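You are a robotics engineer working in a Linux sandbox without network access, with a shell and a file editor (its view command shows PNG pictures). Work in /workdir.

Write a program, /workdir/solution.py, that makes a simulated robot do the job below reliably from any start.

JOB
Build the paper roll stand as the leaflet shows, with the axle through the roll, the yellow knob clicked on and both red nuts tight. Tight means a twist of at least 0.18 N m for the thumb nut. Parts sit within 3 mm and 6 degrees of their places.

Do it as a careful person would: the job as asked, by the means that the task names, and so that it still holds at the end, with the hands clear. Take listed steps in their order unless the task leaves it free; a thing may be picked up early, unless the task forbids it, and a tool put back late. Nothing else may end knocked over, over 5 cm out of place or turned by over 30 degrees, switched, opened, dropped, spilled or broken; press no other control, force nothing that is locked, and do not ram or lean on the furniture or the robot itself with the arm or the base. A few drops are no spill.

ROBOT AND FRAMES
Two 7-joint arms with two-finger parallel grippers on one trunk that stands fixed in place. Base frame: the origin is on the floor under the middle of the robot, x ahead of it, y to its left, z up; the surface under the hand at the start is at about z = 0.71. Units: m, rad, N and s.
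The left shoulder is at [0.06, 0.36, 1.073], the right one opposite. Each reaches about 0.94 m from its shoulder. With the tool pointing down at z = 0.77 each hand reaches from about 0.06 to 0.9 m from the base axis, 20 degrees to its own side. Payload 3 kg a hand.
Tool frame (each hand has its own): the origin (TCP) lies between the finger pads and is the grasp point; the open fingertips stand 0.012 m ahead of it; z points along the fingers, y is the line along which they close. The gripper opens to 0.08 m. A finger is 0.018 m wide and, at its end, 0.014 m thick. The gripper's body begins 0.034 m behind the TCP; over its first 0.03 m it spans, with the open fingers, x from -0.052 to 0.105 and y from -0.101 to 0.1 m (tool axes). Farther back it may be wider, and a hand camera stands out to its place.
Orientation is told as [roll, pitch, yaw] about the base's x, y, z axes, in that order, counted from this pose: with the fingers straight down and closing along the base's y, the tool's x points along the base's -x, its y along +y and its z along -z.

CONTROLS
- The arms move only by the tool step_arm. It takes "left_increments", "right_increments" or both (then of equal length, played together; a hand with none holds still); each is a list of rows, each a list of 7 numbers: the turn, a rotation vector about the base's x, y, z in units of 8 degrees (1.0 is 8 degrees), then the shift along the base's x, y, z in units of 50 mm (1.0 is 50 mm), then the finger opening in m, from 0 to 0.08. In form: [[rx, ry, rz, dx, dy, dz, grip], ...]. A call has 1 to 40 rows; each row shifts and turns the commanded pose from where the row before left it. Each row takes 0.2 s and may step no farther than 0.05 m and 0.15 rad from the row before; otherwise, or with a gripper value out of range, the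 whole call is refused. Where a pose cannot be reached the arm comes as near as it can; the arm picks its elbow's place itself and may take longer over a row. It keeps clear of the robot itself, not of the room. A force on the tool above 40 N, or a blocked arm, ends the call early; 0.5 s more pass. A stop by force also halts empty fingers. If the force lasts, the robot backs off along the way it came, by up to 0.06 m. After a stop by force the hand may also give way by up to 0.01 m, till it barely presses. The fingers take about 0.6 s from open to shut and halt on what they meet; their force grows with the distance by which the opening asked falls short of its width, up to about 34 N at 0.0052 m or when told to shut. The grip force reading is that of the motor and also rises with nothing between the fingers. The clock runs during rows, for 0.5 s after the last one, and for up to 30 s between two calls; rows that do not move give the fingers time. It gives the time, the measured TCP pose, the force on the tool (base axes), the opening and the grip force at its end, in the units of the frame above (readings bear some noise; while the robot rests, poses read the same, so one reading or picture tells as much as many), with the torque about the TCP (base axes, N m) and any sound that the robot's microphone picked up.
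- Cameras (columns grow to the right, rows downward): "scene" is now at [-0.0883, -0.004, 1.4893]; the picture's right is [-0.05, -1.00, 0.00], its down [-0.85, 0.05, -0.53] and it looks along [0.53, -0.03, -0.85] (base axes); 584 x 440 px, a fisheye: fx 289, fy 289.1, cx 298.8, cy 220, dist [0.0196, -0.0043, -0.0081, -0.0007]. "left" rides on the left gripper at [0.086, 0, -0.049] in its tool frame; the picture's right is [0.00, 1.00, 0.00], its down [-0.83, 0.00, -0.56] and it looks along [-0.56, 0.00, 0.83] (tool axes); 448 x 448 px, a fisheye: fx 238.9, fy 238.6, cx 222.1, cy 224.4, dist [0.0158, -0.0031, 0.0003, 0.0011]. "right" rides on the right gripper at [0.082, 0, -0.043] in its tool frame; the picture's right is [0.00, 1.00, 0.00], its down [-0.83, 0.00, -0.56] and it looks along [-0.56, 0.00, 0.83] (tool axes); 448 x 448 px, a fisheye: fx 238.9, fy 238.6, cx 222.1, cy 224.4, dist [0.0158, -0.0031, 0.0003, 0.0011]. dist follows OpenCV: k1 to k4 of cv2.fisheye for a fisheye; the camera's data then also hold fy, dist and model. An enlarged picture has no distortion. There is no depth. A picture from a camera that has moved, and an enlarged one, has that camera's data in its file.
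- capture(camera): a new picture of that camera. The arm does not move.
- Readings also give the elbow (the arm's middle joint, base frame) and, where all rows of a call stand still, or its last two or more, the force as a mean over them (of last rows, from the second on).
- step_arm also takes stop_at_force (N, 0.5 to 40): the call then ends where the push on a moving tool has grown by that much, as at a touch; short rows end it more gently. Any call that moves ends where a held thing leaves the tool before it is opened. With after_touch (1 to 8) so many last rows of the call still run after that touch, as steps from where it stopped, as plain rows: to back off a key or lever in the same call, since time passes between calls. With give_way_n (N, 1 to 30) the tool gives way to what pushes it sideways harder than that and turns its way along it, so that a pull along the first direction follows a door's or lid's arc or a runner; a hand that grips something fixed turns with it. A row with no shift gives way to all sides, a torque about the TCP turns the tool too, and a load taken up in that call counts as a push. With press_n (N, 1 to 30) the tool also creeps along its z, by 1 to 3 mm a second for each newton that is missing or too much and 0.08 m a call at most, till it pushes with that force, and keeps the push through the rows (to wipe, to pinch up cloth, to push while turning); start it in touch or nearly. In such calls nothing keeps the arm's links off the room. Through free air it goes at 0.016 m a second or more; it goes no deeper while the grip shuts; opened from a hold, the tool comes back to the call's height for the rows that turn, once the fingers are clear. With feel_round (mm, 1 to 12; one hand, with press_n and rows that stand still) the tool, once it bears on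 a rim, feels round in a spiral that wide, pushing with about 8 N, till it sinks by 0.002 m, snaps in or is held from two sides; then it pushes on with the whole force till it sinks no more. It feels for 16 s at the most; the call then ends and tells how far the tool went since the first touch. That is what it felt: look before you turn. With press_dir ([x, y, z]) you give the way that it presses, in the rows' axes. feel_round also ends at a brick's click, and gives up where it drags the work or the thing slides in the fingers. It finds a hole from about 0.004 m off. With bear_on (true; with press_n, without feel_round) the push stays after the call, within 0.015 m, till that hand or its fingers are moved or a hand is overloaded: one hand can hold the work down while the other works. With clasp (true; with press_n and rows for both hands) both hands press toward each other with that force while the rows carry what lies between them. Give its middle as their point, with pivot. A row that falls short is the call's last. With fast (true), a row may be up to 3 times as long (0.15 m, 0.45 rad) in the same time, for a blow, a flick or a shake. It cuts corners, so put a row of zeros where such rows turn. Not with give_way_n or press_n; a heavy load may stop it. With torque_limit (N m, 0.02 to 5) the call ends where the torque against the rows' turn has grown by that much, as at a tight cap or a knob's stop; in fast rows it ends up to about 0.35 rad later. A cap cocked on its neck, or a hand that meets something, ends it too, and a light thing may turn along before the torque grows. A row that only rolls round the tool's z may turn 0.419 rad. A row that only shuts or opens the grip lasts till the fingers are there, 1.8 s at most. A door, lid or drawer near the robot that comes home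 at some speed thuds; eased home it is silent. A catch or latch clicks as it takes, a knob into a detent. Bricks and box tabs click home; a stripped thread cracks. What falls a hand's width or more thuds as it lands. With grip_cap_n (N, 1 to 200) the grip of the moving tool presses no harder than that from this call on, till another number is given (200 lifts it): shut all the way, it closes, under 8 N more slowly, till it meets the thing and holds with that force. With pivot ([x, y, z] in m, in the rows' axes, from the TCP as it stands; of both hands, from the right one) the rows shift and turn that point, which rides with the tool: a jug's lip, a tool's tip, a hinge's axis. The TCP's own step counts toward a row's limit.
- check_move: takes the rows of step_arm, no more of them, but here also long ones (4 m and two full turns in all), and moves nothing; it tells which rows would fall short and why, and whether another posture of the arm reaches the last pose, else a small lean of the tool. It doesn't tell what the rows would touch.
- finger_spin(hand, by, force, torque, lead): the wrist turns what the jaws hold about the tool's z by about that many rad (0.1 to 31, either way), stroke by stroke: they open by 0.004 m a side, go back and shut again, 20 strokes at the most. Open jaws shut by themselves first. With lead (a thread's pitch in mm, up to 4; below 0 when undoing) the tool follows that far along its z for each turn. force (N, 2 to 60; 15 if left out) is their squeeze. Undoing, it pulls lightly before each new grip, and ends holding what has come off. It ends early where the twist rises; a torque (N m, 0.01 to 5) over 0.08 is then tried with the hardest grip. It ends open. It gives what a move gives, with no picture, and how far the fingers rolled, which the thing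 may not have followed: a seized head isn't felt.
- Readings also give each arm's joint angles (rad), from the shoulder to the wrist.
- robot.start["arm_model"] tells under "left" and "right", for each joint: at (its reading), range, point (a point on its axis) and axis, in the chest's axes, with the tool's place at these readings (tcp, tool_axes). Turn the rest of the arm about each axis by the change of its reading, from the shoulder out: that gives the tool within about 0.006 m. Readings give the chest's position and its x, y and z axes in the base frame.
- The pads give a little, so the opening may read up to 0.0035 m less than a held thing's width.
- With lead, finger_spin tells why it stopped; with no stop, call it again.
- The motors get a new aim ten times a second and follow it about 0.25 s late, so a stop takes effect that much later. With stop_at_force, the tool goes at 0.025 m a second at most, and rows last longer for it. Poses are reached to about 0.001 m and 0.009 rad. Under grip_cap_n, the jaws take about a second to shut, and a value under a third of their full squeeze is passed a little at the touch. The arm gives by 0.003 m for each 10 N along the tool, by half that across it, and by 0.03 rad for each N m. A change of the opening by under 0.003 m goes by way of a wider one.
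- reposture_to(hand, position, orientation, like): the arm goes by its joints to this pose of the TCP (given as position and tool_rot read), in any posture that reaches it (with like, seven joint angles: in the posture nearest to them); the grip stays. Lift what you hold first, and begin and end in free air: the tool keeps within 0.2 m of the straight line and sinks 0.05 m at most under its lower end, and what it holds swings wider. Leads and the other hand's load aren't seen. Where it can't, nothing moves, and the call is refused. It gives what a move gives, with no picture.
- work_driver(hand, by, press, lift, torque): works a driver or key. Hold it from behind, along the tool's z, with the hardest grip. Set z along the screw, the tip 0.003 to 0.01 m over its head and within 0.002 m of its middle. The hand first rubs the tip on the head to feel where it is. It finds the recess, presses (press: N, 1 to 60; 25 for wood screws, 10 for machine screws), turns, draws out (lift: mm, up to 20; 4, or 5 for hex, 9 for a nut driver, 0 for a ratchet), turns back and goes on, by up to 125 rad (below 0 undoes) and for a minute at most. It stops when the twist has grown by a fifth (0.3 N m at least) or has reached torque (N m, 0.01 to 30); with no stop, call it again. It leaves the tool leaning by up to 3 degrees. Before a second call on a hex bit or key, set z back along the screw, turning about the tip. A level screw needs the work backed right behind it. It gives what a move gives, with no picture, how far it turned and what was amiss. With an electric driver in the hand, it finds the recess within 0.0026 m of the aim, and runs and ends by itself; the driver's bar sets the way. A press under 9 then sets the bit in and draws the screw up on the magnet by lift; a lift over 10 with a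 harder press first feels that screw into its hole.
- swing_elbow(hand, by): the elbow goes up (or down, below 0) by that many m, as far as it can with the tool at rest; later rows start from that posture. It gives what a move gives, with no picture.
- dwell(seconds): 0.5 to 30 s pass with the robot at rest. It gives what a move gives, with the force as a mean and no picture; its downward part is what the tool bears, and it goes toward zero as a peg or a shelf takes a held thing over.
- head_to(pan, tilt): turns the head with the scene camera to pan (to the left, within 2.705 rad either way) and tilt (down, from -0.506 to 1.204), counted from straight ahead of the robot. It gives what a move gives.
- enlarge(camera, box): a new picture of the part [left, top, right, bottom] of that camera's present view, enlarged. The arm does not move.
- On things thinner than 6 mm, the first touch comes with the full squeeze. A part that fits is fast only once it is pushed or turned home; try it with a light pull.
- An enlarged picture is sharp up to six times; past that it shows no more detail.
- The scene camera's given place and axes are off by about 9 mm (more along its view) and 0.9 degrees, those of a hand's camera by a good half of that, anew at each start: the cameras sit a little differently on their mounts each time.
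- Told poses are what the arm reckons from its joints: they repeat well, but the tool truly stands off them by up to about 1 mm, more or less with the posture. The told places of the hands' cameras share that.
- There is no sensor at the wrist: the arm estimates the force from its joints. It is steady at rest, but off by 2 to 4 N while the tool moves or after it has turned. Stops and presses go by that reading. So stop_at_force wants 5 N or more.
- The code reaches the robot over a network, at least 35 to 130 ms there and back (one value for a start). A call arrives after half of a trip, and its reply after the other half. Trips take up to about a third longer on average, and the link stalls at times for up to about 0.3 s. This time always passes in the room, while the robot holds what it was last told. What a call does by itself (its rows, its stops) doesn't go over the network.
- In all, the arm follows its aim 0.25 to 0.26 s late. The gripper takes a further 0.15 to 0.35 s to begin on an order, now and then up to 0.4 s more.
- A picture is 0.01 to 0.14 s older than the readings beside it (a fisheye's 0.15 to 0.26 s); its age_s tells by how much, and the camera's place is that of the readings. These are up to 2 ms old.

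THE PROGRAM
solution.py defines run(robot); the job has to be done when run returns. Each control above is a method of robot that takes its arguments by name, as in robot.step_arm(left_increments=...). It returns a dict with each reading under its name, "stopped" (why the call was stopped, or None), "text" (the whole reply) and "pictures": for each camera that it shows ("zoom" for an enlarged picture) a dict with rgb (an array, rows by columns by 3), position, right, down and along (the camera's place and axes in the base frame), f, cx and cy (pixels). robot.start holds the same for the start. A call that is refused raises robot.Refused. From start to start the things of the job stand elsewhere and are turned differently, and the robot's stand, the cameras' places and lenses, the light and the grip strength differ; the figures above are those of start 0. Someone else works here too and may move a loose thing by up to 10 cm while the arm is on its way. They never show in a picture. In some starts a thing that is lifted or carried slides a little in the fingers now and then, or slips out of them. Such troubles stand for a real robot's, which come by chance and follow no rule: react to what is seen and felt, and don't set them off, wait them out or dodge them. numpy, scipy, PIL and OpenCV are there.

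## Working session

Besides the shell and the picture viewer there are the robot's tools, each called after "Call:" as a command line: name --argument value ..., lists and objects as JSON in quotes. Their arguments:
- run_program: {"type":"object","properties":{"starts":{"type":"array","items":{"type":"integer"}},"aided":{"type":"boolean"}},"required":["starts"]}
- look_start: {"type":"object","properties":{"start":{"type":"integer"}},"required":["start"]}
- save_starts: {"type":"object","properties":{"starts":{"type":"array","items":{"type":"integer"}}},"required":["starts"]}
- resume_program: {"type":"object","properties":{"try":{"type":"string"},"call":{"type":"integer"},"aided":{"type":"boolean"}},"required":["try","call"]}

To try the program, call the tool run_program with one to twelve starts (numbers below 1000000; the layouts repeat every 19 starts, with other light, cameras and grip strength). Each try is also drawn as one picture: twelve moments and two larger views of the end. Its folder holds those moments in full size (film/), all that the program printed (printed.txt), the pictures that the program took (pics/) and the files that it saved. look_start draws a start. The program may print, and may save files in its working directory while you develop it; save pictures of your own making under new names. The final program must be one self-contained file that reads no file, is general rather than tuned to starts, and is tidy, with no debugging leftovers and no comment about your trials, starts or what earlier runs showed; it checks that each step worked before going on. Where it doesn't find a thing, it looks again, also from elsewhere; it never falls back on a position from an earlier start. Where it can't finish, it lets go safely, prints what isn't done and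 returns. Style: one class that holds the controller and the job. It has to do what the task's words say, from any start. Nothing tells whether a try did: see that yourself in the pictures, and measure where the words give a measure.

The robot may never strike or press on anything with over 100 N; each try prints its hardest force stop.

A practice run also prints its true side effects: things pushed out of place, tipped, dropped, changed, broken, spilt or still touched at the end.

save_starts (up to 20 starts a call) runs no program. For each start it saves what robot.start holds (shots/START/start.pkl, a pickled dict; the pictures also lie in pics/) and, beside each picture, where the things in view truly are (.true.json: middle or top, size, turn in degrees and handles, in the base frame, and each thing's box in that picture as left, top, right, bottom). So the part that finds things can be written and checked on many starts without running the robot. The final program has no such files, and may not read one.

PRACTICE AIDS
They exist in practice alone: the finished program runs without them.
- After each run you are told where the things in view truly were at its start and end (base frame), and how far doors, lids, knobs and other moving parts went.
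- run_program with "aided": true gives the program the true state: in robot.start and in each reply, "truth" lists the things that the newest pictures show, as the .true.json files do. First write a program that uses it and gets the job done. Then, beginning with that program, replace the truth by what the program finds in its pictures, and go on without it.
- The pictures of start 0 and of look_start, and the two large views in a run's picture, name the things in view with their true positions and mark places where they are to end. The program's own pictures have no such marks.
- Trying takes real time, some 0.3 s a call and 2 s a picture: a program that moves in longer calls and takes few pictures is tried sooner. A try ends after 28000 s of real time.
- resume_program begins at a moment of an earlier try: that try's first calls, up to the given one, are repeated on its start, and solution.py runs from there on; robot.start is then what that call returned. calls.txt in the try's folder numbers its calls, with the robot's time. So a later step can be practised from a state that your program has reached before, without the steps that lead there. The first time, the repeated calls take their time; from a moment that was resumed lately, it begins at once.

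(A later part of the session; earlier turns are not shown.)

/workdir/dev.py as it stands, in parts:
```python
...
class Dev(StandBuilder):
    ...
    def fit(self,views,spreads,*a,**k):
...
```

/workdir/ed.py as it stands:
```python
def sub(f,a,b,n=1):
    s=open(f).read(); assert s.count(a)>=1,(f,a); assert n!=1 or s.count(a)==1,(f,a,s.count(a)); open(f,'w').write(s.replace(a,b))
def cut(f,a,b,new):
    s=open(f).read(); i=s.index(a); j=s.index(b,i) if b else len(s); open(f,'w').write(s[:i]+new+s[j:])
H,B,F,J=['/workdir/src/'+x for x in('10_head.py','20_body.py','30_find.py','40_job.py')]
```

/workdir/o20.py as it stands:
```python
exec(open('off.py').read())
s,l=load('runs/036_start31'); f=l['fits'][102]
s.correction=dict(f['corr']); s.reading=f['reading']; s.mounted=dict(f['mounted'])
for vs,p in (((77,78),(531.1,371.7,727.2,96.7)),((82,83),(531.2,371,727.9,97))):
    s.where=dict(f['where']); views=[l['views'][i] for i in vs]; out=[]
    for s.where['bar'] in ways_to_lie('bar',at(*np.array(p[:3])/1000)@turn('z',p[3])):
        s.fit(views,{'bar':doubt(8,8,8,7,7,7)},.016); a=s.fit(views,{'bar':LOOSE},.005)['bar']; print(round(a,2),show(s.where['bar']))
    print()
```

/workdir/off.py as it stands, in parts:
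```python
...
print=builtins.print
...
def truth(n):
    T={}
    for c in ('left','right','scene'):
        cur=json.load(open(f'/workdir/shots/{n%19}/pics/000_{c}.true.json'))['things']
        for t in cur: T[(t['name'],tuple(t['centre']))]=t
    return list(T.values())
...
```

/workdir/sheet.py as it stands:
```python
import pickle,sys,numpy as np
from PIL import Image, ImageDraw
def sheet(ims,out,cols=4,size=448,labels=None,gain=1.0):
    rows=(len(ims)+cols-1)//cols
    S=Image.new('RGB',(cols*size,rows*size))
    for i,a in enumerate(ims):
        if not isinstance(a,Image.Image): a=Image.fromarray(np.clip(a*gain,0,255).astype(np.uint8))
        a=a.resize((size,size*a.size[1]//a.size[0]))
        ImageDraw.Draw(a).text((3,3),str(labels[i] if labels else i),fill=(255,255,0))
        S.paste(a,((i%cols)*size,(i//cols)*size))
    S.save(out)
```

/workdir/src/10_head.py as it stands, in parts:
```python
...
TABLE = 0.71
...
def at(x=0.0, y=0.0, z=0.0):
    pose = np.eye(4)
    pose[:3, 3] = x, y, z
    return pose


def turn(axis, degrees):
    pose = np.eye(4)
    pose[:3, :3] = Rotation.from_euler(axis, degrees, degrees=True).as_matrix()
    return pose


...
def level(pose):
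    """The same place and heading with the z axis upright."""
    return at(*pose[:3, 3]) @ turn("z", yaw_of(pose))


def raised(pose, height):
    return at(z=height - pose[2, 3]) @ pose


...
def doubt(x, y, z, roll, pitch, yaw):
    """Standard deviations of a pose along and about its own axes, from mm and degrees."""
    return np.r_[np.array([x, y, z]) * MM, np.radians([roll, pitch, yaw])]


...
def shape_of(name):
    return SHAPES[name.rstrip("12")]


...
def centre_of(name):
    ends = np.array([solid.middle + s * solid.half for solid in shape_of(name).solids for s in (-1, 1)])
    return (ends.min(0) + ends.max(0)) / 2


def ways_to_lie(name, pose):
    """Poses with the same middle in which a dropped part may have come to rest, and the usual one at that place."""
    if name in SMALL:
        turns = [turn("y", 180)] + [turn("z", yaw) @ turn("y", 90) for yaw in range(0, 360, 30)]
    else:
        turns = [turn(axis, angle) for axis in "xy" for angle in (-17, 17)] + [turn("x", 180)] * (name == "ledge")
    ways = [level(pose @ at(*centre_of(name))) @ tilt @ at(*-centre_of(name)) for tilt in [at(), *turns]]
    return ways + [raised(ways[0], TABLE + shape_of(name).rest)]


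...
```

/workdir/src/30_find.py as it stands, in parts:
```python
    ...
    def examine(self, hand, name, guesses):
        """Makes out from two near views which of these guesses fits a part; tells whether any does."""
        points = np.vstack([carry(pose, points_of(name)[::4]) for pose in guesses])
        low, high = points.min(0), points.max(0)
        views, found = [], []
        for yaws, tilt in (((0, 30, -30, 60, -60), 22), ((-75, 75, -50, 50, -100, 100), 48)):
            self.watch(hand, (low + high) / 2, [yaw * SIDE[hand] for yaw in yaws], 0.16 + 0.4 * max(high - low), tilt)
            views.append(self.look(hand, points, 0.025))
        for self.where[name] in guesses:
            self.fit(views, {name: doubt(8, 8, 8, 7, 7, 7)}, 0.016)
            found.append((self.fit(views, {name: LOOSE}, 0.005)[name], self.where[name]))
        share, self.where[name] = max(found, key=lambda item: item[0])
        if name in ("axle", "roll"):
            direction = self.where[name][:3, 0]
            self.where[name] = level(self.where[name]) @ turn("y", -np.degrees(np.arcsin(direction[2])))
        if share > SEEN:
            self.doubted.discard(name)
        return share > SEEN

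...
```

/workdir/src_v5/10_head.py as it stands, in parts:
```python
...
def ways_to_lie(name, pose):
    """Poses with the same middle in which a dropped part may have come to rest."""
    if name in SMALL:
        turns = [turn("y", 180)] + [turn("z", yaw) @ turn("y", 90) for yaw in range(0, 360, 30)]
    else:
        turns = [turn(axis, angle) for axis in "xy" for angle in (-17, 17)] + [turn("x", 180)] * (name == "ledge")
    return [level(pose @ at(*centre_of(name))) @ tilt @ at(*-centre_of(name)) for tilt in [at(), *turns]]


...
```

```bash
cd /workdir && python3 - <<'E'
from ed import *
sub(H,'''may have come to rest, and the usual one at that place."""''','''may have come to rest."""''')
sub(H,'''    ways = [level(pose @ at(*centre_of(name))) @ tilt @ at(*-centre_of(name)) for tilt in [at(), *turns]]
    return ways + [raised(ways[0], TABLE + shape_of(name).rest)]
''','''    return [level(pose @ at(*centre_of(name))) @ tilt @ at(*-centre_of(name)) for tilt in [at(), *turns]]
''')
sub(F,'''        for self.where[name] in guesses:
            self.fit(views, {name: doubt(8, 8, 8, 7, 7, 7)}, 0.016)
''','''        usual = raised(level(guesses[0]), TABLE + shape_of(name).rest), doubt(8, 8, 0.6, 0.2, 0.2, 7)
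        for self.where[name], spread in [usual, *((pose, doubt(8, 8, 8, 7, 7, 7)) for pose in guesses)]:
            self.fit(views, {name: spread}, 0.016)
''')
s=open('o20.py').read().replace("in ways_to_lie('bar',at(*np.array(p[:3])/1000)@turn('z',p[3])):","in [at(p[0]/1000,p[1]/1000,.721)@turn('z',p[3])]:").replace("doubt(8,8,8,7,7,7)","doubt(8,8,.6,.2,.2,7)")
open('o20.py','w').write(s)
E
python3 o20.py; sed -n '/def mount_roll/,/def slide/p' src/40_job.py | tail -12; grep -h "spot ledge" runs/036_*/log.txt | cut -c1-130
```

```text
0.85 [533.2 374.1 722.8] [-0.9 -0.6 96.5]

0.84 [533.3 374.1 722.9] [-1.6 -0.6 96.5]

            self.doubted |= {"roll", "axle"}
            raise RuntimeError("the axle has slid in the roll")
        if not self.creep("left", self.bring("left", target(AXLE_Z - 0.002))):
            raise RuntimeError("the axle does not go down into the side pieces")
        self.let_go("left", 0.07)
        along = self.on_board("roll")[0, 3]
        self.confirm("roll", at(along, SLOT_Y * MM, ROLL_Z), cameras)
        self.mounted["axle"] = "board", at(along + depth, SLOT_Y * MM, AXLE_Z)
        self.follow(self.where)
        self.park("right")

    def slide(self, hand, x, **options):
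 spot ledge view 8 [554.9 391.5 721.7] [-0.1 -0.  94.6] 0.83*1.0 0.82*1.0 0.47*0.8 0.43*0.7 0.41*0.7 0.40*0.7
 spot ledge view 10 [668.9 534.  721. ] [-0.  -0.  77.6] 0.78*0.8 0.77*0.8 0.57*0.8 0.52*0.7 0.51*0.8 0.48*0.7
 spot ledge view 9 [576.2 230.3 719.9] [-0.1 -0.2 83.5] 0.74*0.9 0.71*0.9 0.62*0.8 0.52*0.8 0.52*0.7 0.50*0.7
 spot ledge view 8 [554.8 395.2 721.7] [-0.1 -0.  91.3] 0.81*0.9 0.81*0.9 0.59*0.7 0.59*0.7 0.52*0.7 0.51*0.7
 spot ledge view 8 [593.  291.5 721.2] [-0.1  0.  72.8] 0.79*0.8 0.79*0.8 0.67*0.8 0.67*0.8 0.55*0.8 0.50*0.7
 spot ledge view 84 [585.2 296.6 737.9] [178.    2.2  79.6] 0.90*1.0 0.88*1.0 0.87*1.0 0.85*1.0 0.85*1.0 0.85*1.0 0.85*1.0 0.83*1.
 spot ledge view 8 [608.6 389.7 721.1] [-0.  -0.  82.4] 0.80*0.8 0.80*0.8 0.43*0.8 0.40*0.8 0.34*0.9 0.33*0.9
 spot ledge view 9 [589.5 344.  721.4] [-0.1  0.1 94.4] 0.76*0.8 0.76*0.8 0.61*0.7 0.58*0.6 0.53*0.6 0.51*0.6
 spot ledge view 8 [637.7 291.7 721.2] [-0.1  0.  78.2] 0.81*0.7 0.80*0.6 0.48*0.6 0.46*0.6 0.46*0.6 0.44*0.6
 spot ledge view 68 [639.6 294.1 731.6] [175.1  -0.5  78. ] 0.90*1.0 0.87*1.0 0.87*1.0 0.87*0.8 0.86*1.0 0.85*1.0 0.85*1.0 0.84*0.
 spot ledge view 8 [769.9 301.1 720.8] [-0.1 -0.  77.1] 0.79*0.7 0.79*0.7 0.47*0.9 0.44*0.8 0.32*0.9 0.29*0.9
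 spot ledge view 8 [552.6 323.7 721.7] [-0.1  0.1 94.6] 0.83*0.9 0.82*0.9 0.52*0.6 0.43*0.6 0.38*0.8 0.38*0.7
 spot ledge view 10 [555.4 454.9 721.7] [-0.2 -0.1 90.8] 0.78*0.9 0.77*0.9 0.56*0.8 0.47*0.6 0.46*0.8 0.46*0.7
 spot ledge view 8 [628.  389.3 721.5] [ -0.1   0.1 108.5] 0.80*0.9 0.79*0.9 0.59*0.8 0.59*0.8 0.56*0.8 0.49*0.7
```

```bash
cd /workdir; cat t_pry.py; grep "spot \(knob\|small\|nut\|fork\)" runs/028_start18/log.txt | head -7 | cut -c1-110; grep "^== 1 " runs/028_start18/log.txt runs/033_start18/log.txt;  grep "spot \(knob\|small\|nut\|fork\)" runs/033_start18/log.txt | head -7 | cut -c1-110; python3 - <<'E'
from off import *
for t in truth(18):
    if any(w in t['name'] for w in ('knob','small','nut','fork')): print(t['name'],t['centre'],t['yaw'],t['foot_top_z'])
E
```

```text
def main(s):
    h='right'
    def st(tag):
        s.reading={**s.reading,**s.robot.capture(camera=h)}
        r=s.reading; log(tag,round(s.tool(h)[2,3]*1000,1),'F',np.array(r[h+'_contact_force']),'T',np.array(r[h+'_wrist_torque']),'o',s.opening(h),'FL',np.array(r['left_contact_force']),r.get('heard'),[(t['centre'][2],t['tilt'],t['yaw']) for t in r.get('truth',[]) if 'knob' in t['name'] or 'small' in t['name']])
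    tray=s.where['small tray']; k=s.where['knob']=raised(level(s.where['knob']),0.7145)
    grasps=[inv(k)@at(*k[:3,3])@at(z=0.016)@down(y,0) for y in (86,60,45,30,0)]
    assert s.take(h,'knob',grasps,LYING); st('taken')
    s.set_grip('left',0.0)
    K=s.where['knob'][:3,3]
    poses=[at(K[0]+dx,K[1]+dy,0.714+0.016)@down(yaw,-20) for dx,dy in ((.045,.05),(.05,.06),(.05,.075),(.05,.09),(.05,.11),(.05,.125)) for yaw in (-94,-110,-130,-75)]
    log([round(s.clearance('left',p,['small tray','fork1','fork2'])*1000) for p in poses])
    for p in poses:
        if s.clearance('left',p,['small tray','fork1','fork2'])>-0.002 and s.reaches('left',at(0,.1,.12)@p,at(0,.01,.03)@p,p): break
    log('press at',show(p),K)
    s.move('left',at(0,.1,.12)@p,at(0,.01,.03)@p,at(z=.004)@p); s.creep('left',at(z=-.008)@p,0.005,12); st('touch')
    for i in range(10):
        s.play({h:[at(z=0.0015)@s.aim[h]]*3}); st(f'pull {i}')
        if s.reading['left_contact_force'][2]>25 or s.reading['right_contact_force'][2]<-25: break
    for ang in [8]*4+[-8]*8:
        g=at(*K)@turn('z',ang)@at(*-K)@s.aim[h]
        s.play({h:[g]*3}); st(f'twist {ang}')
    s.robot.capture(camera='scene')
 spot fork1 view 7 [ 427.5 -389.8  720.4] [ 0.  -0.1 -4.6] 0.90*1.0 0.90*1.0 0.90*1.0 0.89*1.0 0.72*0.9 0.71*0
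 spot fork2 view 7 [ 430.7 -300.2  720.4] [ 0.1 -0.1 -4.4] 0.90*1.0 0.89*1.0 0.71*0.9 0.71*0.9 0.50*0.7 0.48*0
 spot small tray view 7 [ 431.  -344.6  708.5] [ 0.   0.  85.6] 0.77*0.9 0.54*0.7 0.54*0.6
 spot knob view 7 [ 319.  -380.6  710.2] [-0.   0.1 -0. ] 0.82*1.0 0.35*0.0 0.32*0.0
 spot nut1 view 7 [ 279.7 -304.9  709.8] [0. 0. 0.] 0.87*1.0 0.80*1.0 0.58*0.0
 spot nut2 view 7 [261.8  29.1 709.9] [0. 0. 0.] 0.80*1.0 0.58*0.0
 spot fork2 view 26 [ 406.1 -398.3  719.9] [-5.5 -1.1  2.4] 0.90*1.0 0.90*1.0 0.90*1.0 0.90*1.0 0.90*1.0 0.90*
runs/028_start18/log.txt:== 1 call 39 t=86
runs/033_start18/log.txt:== 1 call 49 t=92
 spot fork1 view 7 [ 428.1 -390.   720.4] [ 0.  -0.1 -4.4] 0.90*1.0 0.90*1.0 0.90*1.0 0.89*1.0 0.72*1.0 0.71*0
 spot fork2 view 7 [ 431.2 -300.3  720.5] [ 0.1 -0.1 -4.4] 0.90*1.0 0.89*1.0 0.70*0.9 0.70*0.9 0.51*0.7 0.50*0
 spot small tray view 7 [ 431.5 -344.7  708.6] [ 0.   0.  85.7] 0.77*0.9 0.56*0.6 0.55*0.7
 spot knob view 7 [ 319.7 -380.8  710.2] [-0.   0.1 -0. ] 0.82*1.0 0.36*0.0 0.32*0.0
 spot nut1 view 7 [ 280.1 -305.3  709.9] [0. 0. 0.] 0.87*1.0 0.80*1.0 0.59*0.0
 spot nut2 view 7 [261.9  29.1 710. ] [0. 0. 0.] 0.80*1.0 0.59*0.0 0.39*0.0
forked side piece [0.471, -0.302, 0.72] 9.0 [0.714, 0.726]
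forked side piece [0.468, -0.392, 0.72] 10.0 [0.714, 0.726]
thumb nut [0.263, 0.028, 0.718] 34.0 [0.71, 0.726]
thumb nut [0.281, -0.305, 0.718] 98.0 [0.71, 0.726]
axle knob [0.32, -0.38, 0.725] 176.0 [0.715, 0.736]
small black parts tray [0.431, -0.344, 0.715] -94.0 [0.71, 0.721]
```

```bash
cd /workdir && ls && wc -l src/*
```

```text
__pycache__
build.py
dev.py
e1.py
ed.py
fs.py
k1.py
kin.py
lib0.py
lint.py
m1.py
m2.py
m3.py
meas.py
o1.py
o10.py
o11.py
o12.py
o13.py
o14.py
o15.py
o16.py
o17.py
o18.py
o19.py
o2.py
o20.py
o3.py
o4.py
o5.py
o6.py
o7.py
o8.py
o9.py
off.py
pics
ps.py
runs
sheet.py
shots
solution.py
src
src_v1
src_v2
src_v3
src_v4
src_v5
start0
t.py
t_kin.py
t_map.py
t_nut.py
t_pry.py
t_survey.py
t_yaw.py
tmp
  360 src/10_head.py
  491 src/20_body.py
  360 src/30_find.py
  478 src/40_job.py
    4 src/90_run.py
 1693 total
```

```bash
cd /workdir && cat src/40_job.py
```

```text
    # ------------------------------------------------------------ the job

    def survey(self):
        self.where.clear()
        for hand in HANDS:
            self.park(hand)
        self.search("right", "board")
        self.park("right")
        self.calibrate()
        self.search("right", *FORKS, "small tray", *SMALL)
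        self.park("right")
        self.search("left", "ledge", "bar", "axle", "roll", "large tray")
        self.park("left")
        for name in ("ledge", "bar", "roll"):
            self.point_right(name)
        self.home = dict(self.where)

    def hand_over(self, name):
        """The right hand offers a side piece so that the left can grip it from its forked end."""
        face_down = self.in_hand["right"][2, 2] > 0
        offer = at(0.45, -0.04, TABLE + 0.16) @ turn("z", 90) @ turn("y", -45) @ turn("x", 180 * face_down)
        grasp = FORK_GRASPS[int(face_down)]
        self.go("right", self.bring("right", offer))
        self.set_grip("left", 0.074)
        self.go("left", self.where[name] @ grasp @ at(z=-0.06))
        self.measure({"left": self.corners(name)}, {name: LOOSE})
        self.move("left", self.where[name] @ grasp @ at(z=-0.035), speed=0.1)
        self.measure({"left": self.corners(name)}, {name: LOOSE / 2})
        if not self.creep("left", self.where[name] @ grasp):
            raise RuntimeError("the left hand bumped into the side piece")
        self.close_on("left", name)
        self.let_go("right", 0.08)
        self.park("right")

    def mount_fork(self, name):
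        if self.held["left"] != name:
            self.fetch("right", name, at(0.016, 0, 0.0085) @ down())
            self.hand_over(name)
        taken = [seat[0, 3] for seat in self.riders("board").values()]
        slots = [at(x, SLOT_Y * MM) for x in (-SLOT_X * MM, SLOT_X * MM) if x not in taken]
        slots.sort(key=lambda slot: apart(self.where["board"] @ slot, at(*SHOULDER["left"], TABLE))[0])
        seats = [slot @ turn("z", yaw) @ turn("y", -90) for slot in slots for yaw in (0, 180)]
        poses = [self.bring("left", self.where["board"] @ seat @ at(0.019)) for seat in seats]
        order = sorted(range(len(seats)), key=lambda i: (i // 2, self.heading("left", poses[i])[2]))
        seat = seats[order[self.choose("left", [poses[i] for i in order], ["board"])]]

        def target(gap=0.019):
            return self.where["board"] @ seat @ at(gap)

        self.go("left", self.bring("left", target(0.04)))
        self.measure({"left": self.corners("board")}, {name: HELD * 1.5, "board": BOARD})
        self.move("left", self.bring("left", target()), speed=0.05)
        self.line_up("left", target, {name: HELD, "board": BOARD / 2}, {"left": self.corners(name)}, [[-0.015, 0, 0]])
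        self.press("left", 10, 2.4)
        if self.on_board(name)[2, 3] > 0.012:
            self.press("left", 12, feel_round=4)
        self.press("left", 12, 1)
        if self.on_board(name)[2, 3] > 0.003:
            raise RuntimeError(f"the {name} does not go down into its slot")
        self.let_go("left", 0.04)
        self.confirm(name, seat, {"left": self.corners(name)})

    def plan_slide(self):
        """A way for the board to lie crosswise between the trays, studs toward the robot, and what is in it."""
        board, footprint = self.where["board"], [box(-150, 150, -75, 75, -99, 99)]
        walls = np.vstack([self.corners(name) for name in ("large tray", "small tray", "ledge")])[::3]
        small = np.array([self.where[name][:3, 3] for name in SMALL])
        depth = self.where["large tray"][0, 3]
        middle = (self.corners("large tray")[:, 1].min() + self.corners("small tray")[:, 1].max()) / 2
        plans = []
        for x, y, yaw, early in product(depth + np.arange(-0.09, 0.02, 0.015), middle + np.arange(-0.05, 0.051, 0.01),
                                        (-92, -100), (1.0, 3.0)):
            shift, angle = np.array([x, y, board[2, 3]]) - board[:3, 3], wrap(yaw - yaw_of(board))
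            way = [at(*shift * min(t * early, 1)) @ board @ turn("z", angle * max(1 - (1 - t) * (1 + early) / 2, 0))
                   for t in np.linspace(0, 1, 25)]
            gaps = np.array([distance(footprint, carry(inv(pose), np.vstack([small, walls]))) for pose in way[2::2]])
            hindering = [name for name, gap in zip(SMALL, gaps.min(0)) if gap < 0.03]
            cost = (-10 * min(gaps[:, len(SMALL):].min(), 0.02) + 0.02 * len(hindering) + 0.001 * abs(yaw + 90)
                    + 0.3 * abs(x - depth + 0.02) + 0.1 * abs(y - middle) + 2 * self.strain(way[-1]))
            plans.append((cost, way, hindering))
        return min(plans, key=lambda plan: plan[0])[1:]

    @staticmethod
    def strain(board):
        """By how much a board lies too far off for the second side piece, or too far or near for the nuts."""
        def reach(hand, x, y):
            return np.linalg.norm(carry(board, [x * MM, y * MM, 0])[:2] - SHOULDER[hand])

        return max(reach("left", SLOT_X, SLOT_Y) - 0.74, reach("right", -STUD_X, STUD_Y) - 0.77,
                   *(NEAR - reach(hand, -SIDE[hand] * STUD_X, STUD_Y) for hand in HANDS), 0)

    def put_aside(self, name):
        """Moves a nut or the knob out of the way."""
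        self.fetch("right", name, at(z=0.016) @ down())
        self.put_down("right")
        self.measure({"right": self.around(name)}, {name: RESTING})

    def turn_board(self):
        """Slides the board round by its mounted side piece, so that both hands can work on the axle's ends."""
        if self.held["right"]:
            self.put_aside(self.held["right"])
        for _ in range(4):
            if abs(wrap(yaw_of(self.where["board"]) + 95)) < 13 and self.strain(self.where["board"]) < 0.025:
                return
            way, hindering = self.plan_slide()
            for name in hindering:
                self.put_aside(name)
            self.park("right")
            name, seat = next(iter(self.riders("board").items()))
            lengths = []
            for grasp in FORK_GRASPS:
                yaws = np.array([self.heading("left", pose @ seat @ grasp)[::2] for pose in way])
                free = (yaws[:, 1] < WRIST) & (np.abs(np.diff(yaws[:, 0], prepend=yaws[0, 0])) < 90)
                lengths.append(np.cumprod(free).sum())
            self.grasp("left", name, FORK_GRASPS[np.argmax(lengths)], LOOSE / 2)
            self.doubted.add("board")
            grip = inv(way[0]) @ at(z=0.0005) @ self.aim["left"]
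            route = self.route("left", [pose @ grip for pose in way[:max(lengths)]], 0.012)
            try:
                arrived = self.play({"left": route + route[-1:] * 2}, stop_at_force=16)
            finally:
                self.where["board"] = self.where[name] @ inv(seat)
            self.let_go("left", 0.09)
            self.measure({"left": self.corners("board")}, {"board": BOARD * 2}, 0.012)
            if not arrived:
                raise RuntimeError("the board caught on something")
        raise RuntimeError("the board does not come round")

    def point_right(self, name):
        """Counts a part whose ends are alike as pointing the way the board does."""
        if self.where[name][1, 0] > 0:
            self.where[name] = self.where[name] @ turn("z", 180)

    def axle_pose(self, tip, rise=0.0):
        """The axle in line with the roll, its tip at that place along it."""
        return level(self.where["roll"]) @ at(tip - AXLE, 0, rise)

    def watch_axle(self):
        self.watch("right", carry(self.where["roll"], [-0.15, 0, 0.02]), [65, 75, 55, 90], 0.44, 60)

    def aim_axle(self):
        """Brings the axle's tip before the roll. The left hand sights along it, the right watches from the side."""
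        def both():
            return np.vstack([self.corners("axle"), self.around("roll", -0.05, size=0.04)])

        self.point_right("roll")
        self.go("left", self.bring("left", self.axle_pose(-0.125, 0.05)))
        self.watch_axle()
        self.measure({"left": None, "right": both()}, {"axle": HELD, "roll": LYING / 3}, 0.01)
        self.move("left", *(self.bring("left", self.axle_pose(tip)) for tip in (-0.125, -0.115)), speed=0.05)
        self.line_up("left", lambda: self.axle_pose(-0.115), {"axle": HELD, "roll": doubt(0.5, 1, 1, 0.2, 0.2, 0.2)},
                     {"left": self.around("axle", 0.15, size=0.03), "right": both()}, [[AXLE, 0, 0]], 0.001)

    def push_axle(self):
        """Pushes the axle through the roll in stages, making sure that the roll stays where it is."""
        for tip in (-0.09, -0.05, 0.12):
            if tip > carry(inv(self.where["roll"]) @ self.where["axle"], [AXLE, 0, 0])[0]:
                through = self.creep("left", self.bring("left", self.axle_pose(tip)), 0.04)
                before = self.where["roll"]
                self.measure({"right": self.corners("roll")}, {"roll": doubt(4, 1, 1, 0.2, 0.2, 0.2)})
                if not through or apart(before, self.where["roll"])[0] > 0.006:
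                    raise RuntimeError("the axle does not go through the roll")
                self.note_axle()
        self.creep("left", self.bring("left", self.axle_pose(AXLE - AXLE_X, -0.003)))
        self.let_go("left", 0.08)
        self.measure({"left": self.corners("axle")}, {"axle": LOOSE / 2, "roll": LYING / 2})
        self.where["roll"] = level(self.where["roll"])
        self.note_axle()

    def thread_roll(self):
        """Puts the axle through the roll as that lies on its tray, till it stands out alike at both ends."""
        if not self.held["left"]:
            self.watch("left", self.where["roll"][:3, 3], [-90, -60, 0], 0.24, 30)
            self.measure({"left": self.corners("roll")}, {"roll": LYING / 2})
            if not self.riders("roll"):
                self.point_right("roll")
            off, angle = apart(self.where["roll"], self.home["roll"])
            if off > 0.04 or angle > 12:
                self.lay_right("left", "roll")
        by_head = at(-0.0115, 0, 0.002) @ down(0, -12)
        if not self.riders("roll"):
            self.fetch("left", "axle", by_head)
            self.aim_axle()
            self.push_axle()
        elif abs(self.riders("roll")["axle"][0, 3] + AXLE_X) > 0.003:
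            self.grasp("left", "axle", by_head, LYING / 2)
            self.watch_axle()
            self.push_axle()
        self.park("right")

    def mount_roll(self):
        if self.held["left"] != "roll":
            self.thread_roll()
            self.fetch("left", "roll", ROLL_GRASP)
        depth = self.riders("roll")["axle"][0, 3]

        def target(height=0.129):
            """The roll over the stand, with equal room to the side piece for its end and for the axle's head."""
            return self.where["board"] @ at(np.clip(-(depth + 0.125) / 2, -0.002, 0.002), SLOT_Y * MM, height)

        self.go("left", self.bring("left", target(0.145)))
        self.watch("right", carry(self.where["board"], [0.06, 0.035, 0.07]), [45, 60, 30, 75], 0.3, 52)
        cameras = {"left": None, "right": np.vstack([self.corners(name) for name in ("axle", *FORKS)])}
        self.measure(cameras, {"roll": HELD, "board": BOARD})
        self.line_up("left", target, {"roll": HELD, "board": BOARD / 2}, cameras, ENDS, 0.001)
        self.measure({"right": cameras["right"]}, {"axle": doubt(5, 2, 2, 0.1, 0.2, 0.2)}, 0.012)
        if abs((inv(self.where["roll"]) @ self.where["axle"])[0, 3] - depth) > 0.007:
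            self.doubted |= {"roll", "axle"}
            raise RuntimeError("the axle has slid in the roll")
        if not self.creep("left", self.bring("left", target(AXLE_Z - 0.002))):
            raise RuntimeError("the axle does not go down into the side pieces")
        self.let_go("left", 0.07)
        along = self.on_board("roll")[0, 3]
        self.confirm("roll", at(along, SLOT_Y * MM, ROLL_Z), cameras)
        self.mounted["axle"] = "board", at(along + depth, SLOT_Y * MM, AXLE_Z)
        self.follow(self.where)
        self.park("right")

    def slide(self, hand, x, **options):
        """Moves what the hand holds along the board to that place; tells whether it got there untouched."""
        along = x - self.on_board(self.held[hand])[0, 3]
        return self.creep(hand, at(*self.where["board"][:3, 0] * along) @ self.aim[hand], **options)

    def seat_axle(self, off=0.0):
        """Counts axle and knob as sitting in the stand, that far off its middle."""
        self.mounted["axle"] = "board", at(off - AXLE_X, SLOT_Y * MM, AXLE_Z)
        self.mounted["knob"] = "board", at(off + AXLE_X, SLOT_Y * MM, AXLE_Z) @ turn("y", 90)
        self.follow(self.where)

    def mount_knob(self):
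        """The left hand holds the axle by its head while the right pushes the knob on."""
        self.fetch("right", "knob", at(z=0.017) @ down(0, -15), 140)

        def target(gap=0.018):
            return self.where["axle"] @ at(AXLE + gap) @ turn("y", 90)

        self.go("right", self.bring("right", at(z=0.04) @ target(0.03)))
        self.move("right", self.bring("right", target()), speed=0.1)
        facing = yaw_of(self.where["board"]) + 90
        self.watch("left", target()[:3, 3], [facing, facing - 15, facing - 30, facing - 45], 0.27, 55)
        tip = self.around("axle", AXLE + 0.012, size=0.035)
        self.measure({"right": None, "left": tip}, {"knob": HELD, "board": BOARD})
        self.line_up("right", target, {"knob": HELD / 2, "axle": ALONG}, {"right": tip, "left": tip},
                     [[0, 0, 0]], 0.0007)
        self.grasp("left", "axle", HEAD_GRASP, ALONG)
        self.slide("left", -AXLE_X + 0.001, speed=0.01)
        for beyond in (0.002, 0.005, 0.008, None):
            free = beyond and self.slide("right", AXLE_X - beyond, speed=0.012, force=15)
            if self.reading.get("heard") and self.on_board("knob")[0, 3] < AXLE_X + 0.005:
                break
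            if not free:
                raise RuntimeError("the knob does not click on")
        self.seat_axle()
        self.let_go("right", 0.04)
        self.slide("left", -AXLE_X, speed=0.01)
        self.let_go("left", 0.04)
        self.park("right")

    def centre_roll(self):
        """Slides the axle, and then the roll on it, to the middle of the stand."""
        spreads = {"roll": ALONG, "knob": doubt(0.5, 0.5, 2, 0.1, 0.1, 0.1), "board": BOARD / 2}
        for trial in range(5):
            self.watch("left", self.where["roll"][:3, 3], [0, -15, -30], 0.26, 40)
            self.measure({"left": self.corners("axle")}, spreads)
            off = {"axle": self.on_board("knob")[0, 3] - AXLE_X, "roll": self.on_board("roll")[0, 3]}
            self.mounted["roll"] = "board", at(off["roll"], SLOT_Y * MM, ROLL_Z)
            self.seat_axle(off["axle"])
            name = next((name for name in off if abs(off[name]) > 0.0014 + 0.0002 * trial), None)
            if not name:
                return
            self.grasp("left", name, ROLL_GRASP if name == "roll" else HEAD_GRASP, ALONG / 2)
            self.creep("left", at(z=0.002 * (name == "roll")) @ self.aim["left"])
            self.slide("left", self.on_board(name)[0, 3] - off[name], speed=0.01)
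            self.let_go("left", 0.07)
        raise RuntimeError("the roll does not stay in the middle")

    def mount_ledge(self):
        if not self.held["left"]:
            self.point_right("ledge")
            self.fetch("left", "ledge", at(-0.025, 0, 0.014) @ down())
        forks = sorted(FORKS, key=lambda name: self.mounted[name][1][0, 3])

        def target(height=PRONG_Z + 0.005):
            """The ledge with its windows over the prongs, however the side pieces lean."""
            left, right = (carry(self.where[name], [PRONG_Z, 0, 0]) for name in forks)
            yaw = np.degrees(np.arctan2(*(right - left)[1::-1]))
            return at(*((left + right) / 2 + [0, 0, height - PRONG_Z])) @ turn("z", yaw)

        self.go("left", self.bring("left", target(PRONG_Z + 0.028)))
        self.watch("right", carry(self.where["board"], [0.1, 0.035, 0.08]), [45, 60, 30, 75], 0.27, 52)
        self.measure({"left": None, "right": None}, {"ledge": HELD * 1.5, "board": BOARD})
        self.move("left", self.bring("left", target()), speed=0.05)
        leaning = doubt(0.3, 0.5, 0.5, 0.3, 0.7, 0.3)
        self.line_up("left", target, {"ledge": HELD, "fork1": leaning, "fork2": leaning},
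                     {"left": None, "right": self.around(forks[1], 0.07, size=0.05)}, ENDS, 0.0008)
        self.creep("left", at(z=LEDGE_Z - PRONG_Z - 0.006) @ self.aim["left"], 0.01, 6)
        if self.on_board("ledge")[2, 3] > LEDGE_Z + 0.004:
            raise RuntimeError("the ledge does not go down over the prongs")
        self.let_go("left", 0.07)
        self.confirm("ledge", at(0, SLOT_Y * MM, LEDGE_Z), dict.fromkeys(HANDS))

    def mount_bar(self):
        """Held by its end, clear of the stand, the bar goes over the far stud first and then over the near one."""
        far, near = [[STUD_X * MM, 0, 0]], [[-STUD_X * MM, 0, 0]]
        if not self.held["left"]:
            self.point_right("bar")
            self.fetch("left", "bar", at(-0.133, 0, 0.016) @ down(180, 50))
            self.deepen("left", 0.0055)
            self.move("left", at(z=0.04) @ self.aim["left"], speed=0.1)
        self.measure({"left": None}, {"bar": HELD})
        if abs(self.in_hand["left"][2, 0] - np.sin(np.radians(50))) > 0.06:
            self.doubted.add("bar")
            raise RuntimeError("the bar has tipped in the fingers")

        def target(height, tilt=1.5):
            return self.where["board"] @ at(STUD_X * MM, STUD_Y * MM, height) @ turn("y", tilt) @ at(-STUD_X * MM)

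        self.go("left", self.bring("left", target(STUD_Z + 0.05)))
        self.watch("right", carry(target(STUD_Z), far[0]), [45, 60, 30, 75], 0.2, 40)
        self.measure({"left": None, "right": None}, {"bar": HELD, "board": BOARD}, 0.01)
        self.move("left", self.bring("left", target(STUD_Z + 0.012)), speed=0.05)
        cameras = {"left": None, "right": self.around("bar", 0.12, size=0.035)}
        spreads = {"bar": HELD / 2, "board": BOARD / 2}
        self.line_up("left", lambda: target(STUD_Z + 0.008), spreads, cameras, far)
        self.creep("left", at(z=-0.012) @ self.aim["left"], 0.01, 6)
        self.line_up("left", lambda: target(STUD_Z - 0.004), spreads, cameras, near, 0.0007)
        self.creep("left", at(z=-0.008) @ self.aim["left"], 0.01, 6)
        self.creep("left", self.bring("left", target(0.001, 1.3)), 0.01, 6)
        if carry(self.on_board("bar"), near)[0, 2] > 0.014:
            raise RuntimeError("the bar does not go down over the studs")
        self.let_go("left", 0.05, 0.01)
        self.confirm("bar", at(0, STUD_Y * MM), dict.fromkeys(HANDS), doubt(1, 1, 1, 0.1, 0.5, 0.3))

    def at_stud(self, side, height, yaw):
        """A pose on the axis of the left or right stud, turned from facing the stand."""
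        return self.where["board"] @ at(-SIDE[side] * STUD_X * MM, STUD_Y * MM, height) @ turn("z", 90 + yaw)

    def off_stud(self, name, side):
        return np.linalg.norm((self.where[name] - self.at_stud(side, 0, 0))[:2, 3])

    def start_nut(self, name, side):
        """Sets a nut on a stud and gives it a first turn.

        One camera judges badly how far off the nut is; if that comes to rest on top of the stud, the touch tells."""
        def target(gap=0.012):
            return self.at_stud(side, STUD_Z + gap, STROKES[side][0])

        def height():
            return self.on_board(name)[2, 3] - STUD_Z

        def screw_on():
            self.press("right", 5, 1.2)
            self.press("right", 4, 0.6, [self.bring("right", self.where[name] @ turn("z", -angle))
                                         for angle in range(10, 51, 10)])
            return height() < -0.003

        self.fetch("right", name, at(z=0.016) @ down())
        self.go("right", self.bring("right", target(0.032)))
        self.measure({"right": None}, {"board": BOARD})
        self.move("right", self.bring("right", target()), speed=0.05)
        self.line_up("right", target, {name: HELD / 2, "board": BOARD / 2},
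                     {"right": self.around(name, z=-0.015, size=0.045)}, [[0, 0, 0]], 0.0004)
        self.creep("right", at(z=-0.009) @ self.aim["right"])
        if not screw_on():
            sight = self.in_hand["right"][:3, 3] - (self.mount["right"] @ self.correction["right"])[:3, 3]
            self.in_hand["right"] = at(*sight * height() / sight[2]) @ self.in_hand["right"]
            self.move("right", at(z=0.005) @ self.aim["right"], speed=0.03)
            self.move("right", self.bring("right", target(0.003)), speed=0.1, settle=3)
            if not screw_on():
                self.press("right", 6, 1, feel_round=3)
        if not -0.009 < height() < -0.003 or self.off_stud(name, side) > 0.0045:
            raise RuntimeError(f"the {name} does not go over its stud")
        self.let_go("right", 0, 0.008)

    def mount_on_stud(self, name, side):
        """Counts a nut as sitting on the axis of its stud; returns its height there."""
        height = self.on_board(name)[2, 3]
        self.where[name] = self.at_stud(side, height, 0)
        self.mounted[name] = "board", self.on_board(name)
        return height

    def nut_grasp(self, name, hand, share=0.0):
        """The tool pose on a mounted nut, at that share of a stroke."""
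        height = 0.012 + max(self.on_board(name)[2, 3], 0.014) - 0.0006 * share
        return self.at_stud(hand, height, np.interp(share, (0, 1), STROKES[hand])) @ down()

    def spin(self, name, hand, strokes):
        """Winds a nut on, with a grip so light that the fingers slip once it is seated."""
        self.move(hand, self.nut_grasp(name, hand), settle=1)
        poses = [self.aim[hand] @ turn("z", 24 * k) for k in range(4)]
        stroke = [0.0, *poses[1:], poses[3], 0.036, *poses[2::-1], poses[0]]
        if not self.play({hand: stroke * strokes}, grip_cap_n=10):
            raise RuntimeError(f"the {name} cannot be turned")

    def wrench(self, name, hand):
        """Turns a nut in small steps with the hardest grip until it resists.

        Returns the twist that it took then, and whether its corners pried the fingers apart."""
        self.move(hand, self.nut_grasp(name, hand), settle=1)
        self.set_grip(hand, 0.0)
        openings, twists = [], [0.0, 0.0]
        for _ in range(12):
            if not self.play({hand: [self.aim[hand] @ turn("z", 6)] * 2}) or self.opening(hand) < 0.022:
                raise RuntimeError(f"the {name} cannot be turned")
            openings.append(self.opening(hand))
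            twists.append(self.reading[hand + "_wrist_torque"][2])
            pried = openings[-1] - min(openings) > 0.0007
            if resists := pried or np.mean(twists[-3:]) > 0.42:
                break
        self.set_grip(hand, 0.036)
        return resists * (twists[-1] - self.reading[hand + "_wrist_torque"][2]), pried

    def tighten(self, name, hand):
        """Runs a nut down to the bar and turns it on until it takes well over the twist that is asked for.

        The twist reads badly in some postures; a nut that twice pries open the hardest grip takes enough."""
        self.mount_on_stud(name, hand)
        self.park(OTHER[hand])
        self.set_grip(hand, 0.04)
        if apart(self.aim[hand], self.nut_grasp(name, hand))[0] > 0.02:
            self.go(hand, at(z=0.025) @ self.nut_grasp(name, hand))
            self.measure({hand: None}, {"board": BOARD})
            self.creep(hand, self.nut_grasp(name, hand))
        pryings = 0
        for _ in range(10):
            self.measure({hand: self.around(name, size=0.04)},
                         {name: doubt(0.2, 0.2, 2, 0.1, 0.1, 0.1), "board": BOARD / 2})
            height = self.mount_on_stud(name, hand)
            if not pryings:
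                self.spin(name, hand, 8 if height > 0.0125 else 4)
            if pryings or height < 0.013:
                twist, pried = self.wrench(name, hand)
                pryings += pried
                if twist > 0.3 or pryings == 2:
                    self.move(hand, at(z=0.04) @ self.aim[hand])
                    return
        raise RuntimeError(f"the {name} does not get tight")

    def mount_nut(self, name, side):
        if self.held["right"] or self.off_stud(name, side) > 0.006:
            self.start_nut(name, side)
        self.tighten(name, side)

    def attempt(self, step, *arguments):
        """Does a step, recovering and trying again if it goes wrong; tells whether it worked."""
        for trial in range(7):
            try:
                if trial:
                    self.recover()
                step(*arguments)
                return True
            except (RuntimeError, self.robot.Refused) as trouble:
                print(f"Trouble: {trouble}.")
        return False

    def clear_hands(self):
        for hand in HANDS:
            if self.held[hand]:
                self.put_down(hand)
            self.park(hand)

    def build(self):
        steps = [("finding the parts", self.survey),
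                 ("the first side piece", self.mount_fork, "fork1"),
                 ("turning the board", self.turn_board),
                 ("the second side piece", self.mount_fork, "fork2"),
                 ("the roll on its axle", self.mount_roll),
                 ("the knob", self.mount_knob),
                 ("centring the roll", self.centre_roll),
                 ("the ledge", self.mount_ledge),
                 ("the bar", self.mount_bar),
                 ("the right nut", self.mount_nut, "nut1", "right"),
                 ("the left nut", self.mount_nut, "nut2", "left")]
        while steps and self.attempt(*steps[0][1:]):
            steps.pop(0)
        self.attempt(self.clear_hands)
        print("Not done: " + ", ".join(step[0] for step in steps) + "." if steps else "The stand is built.")
```

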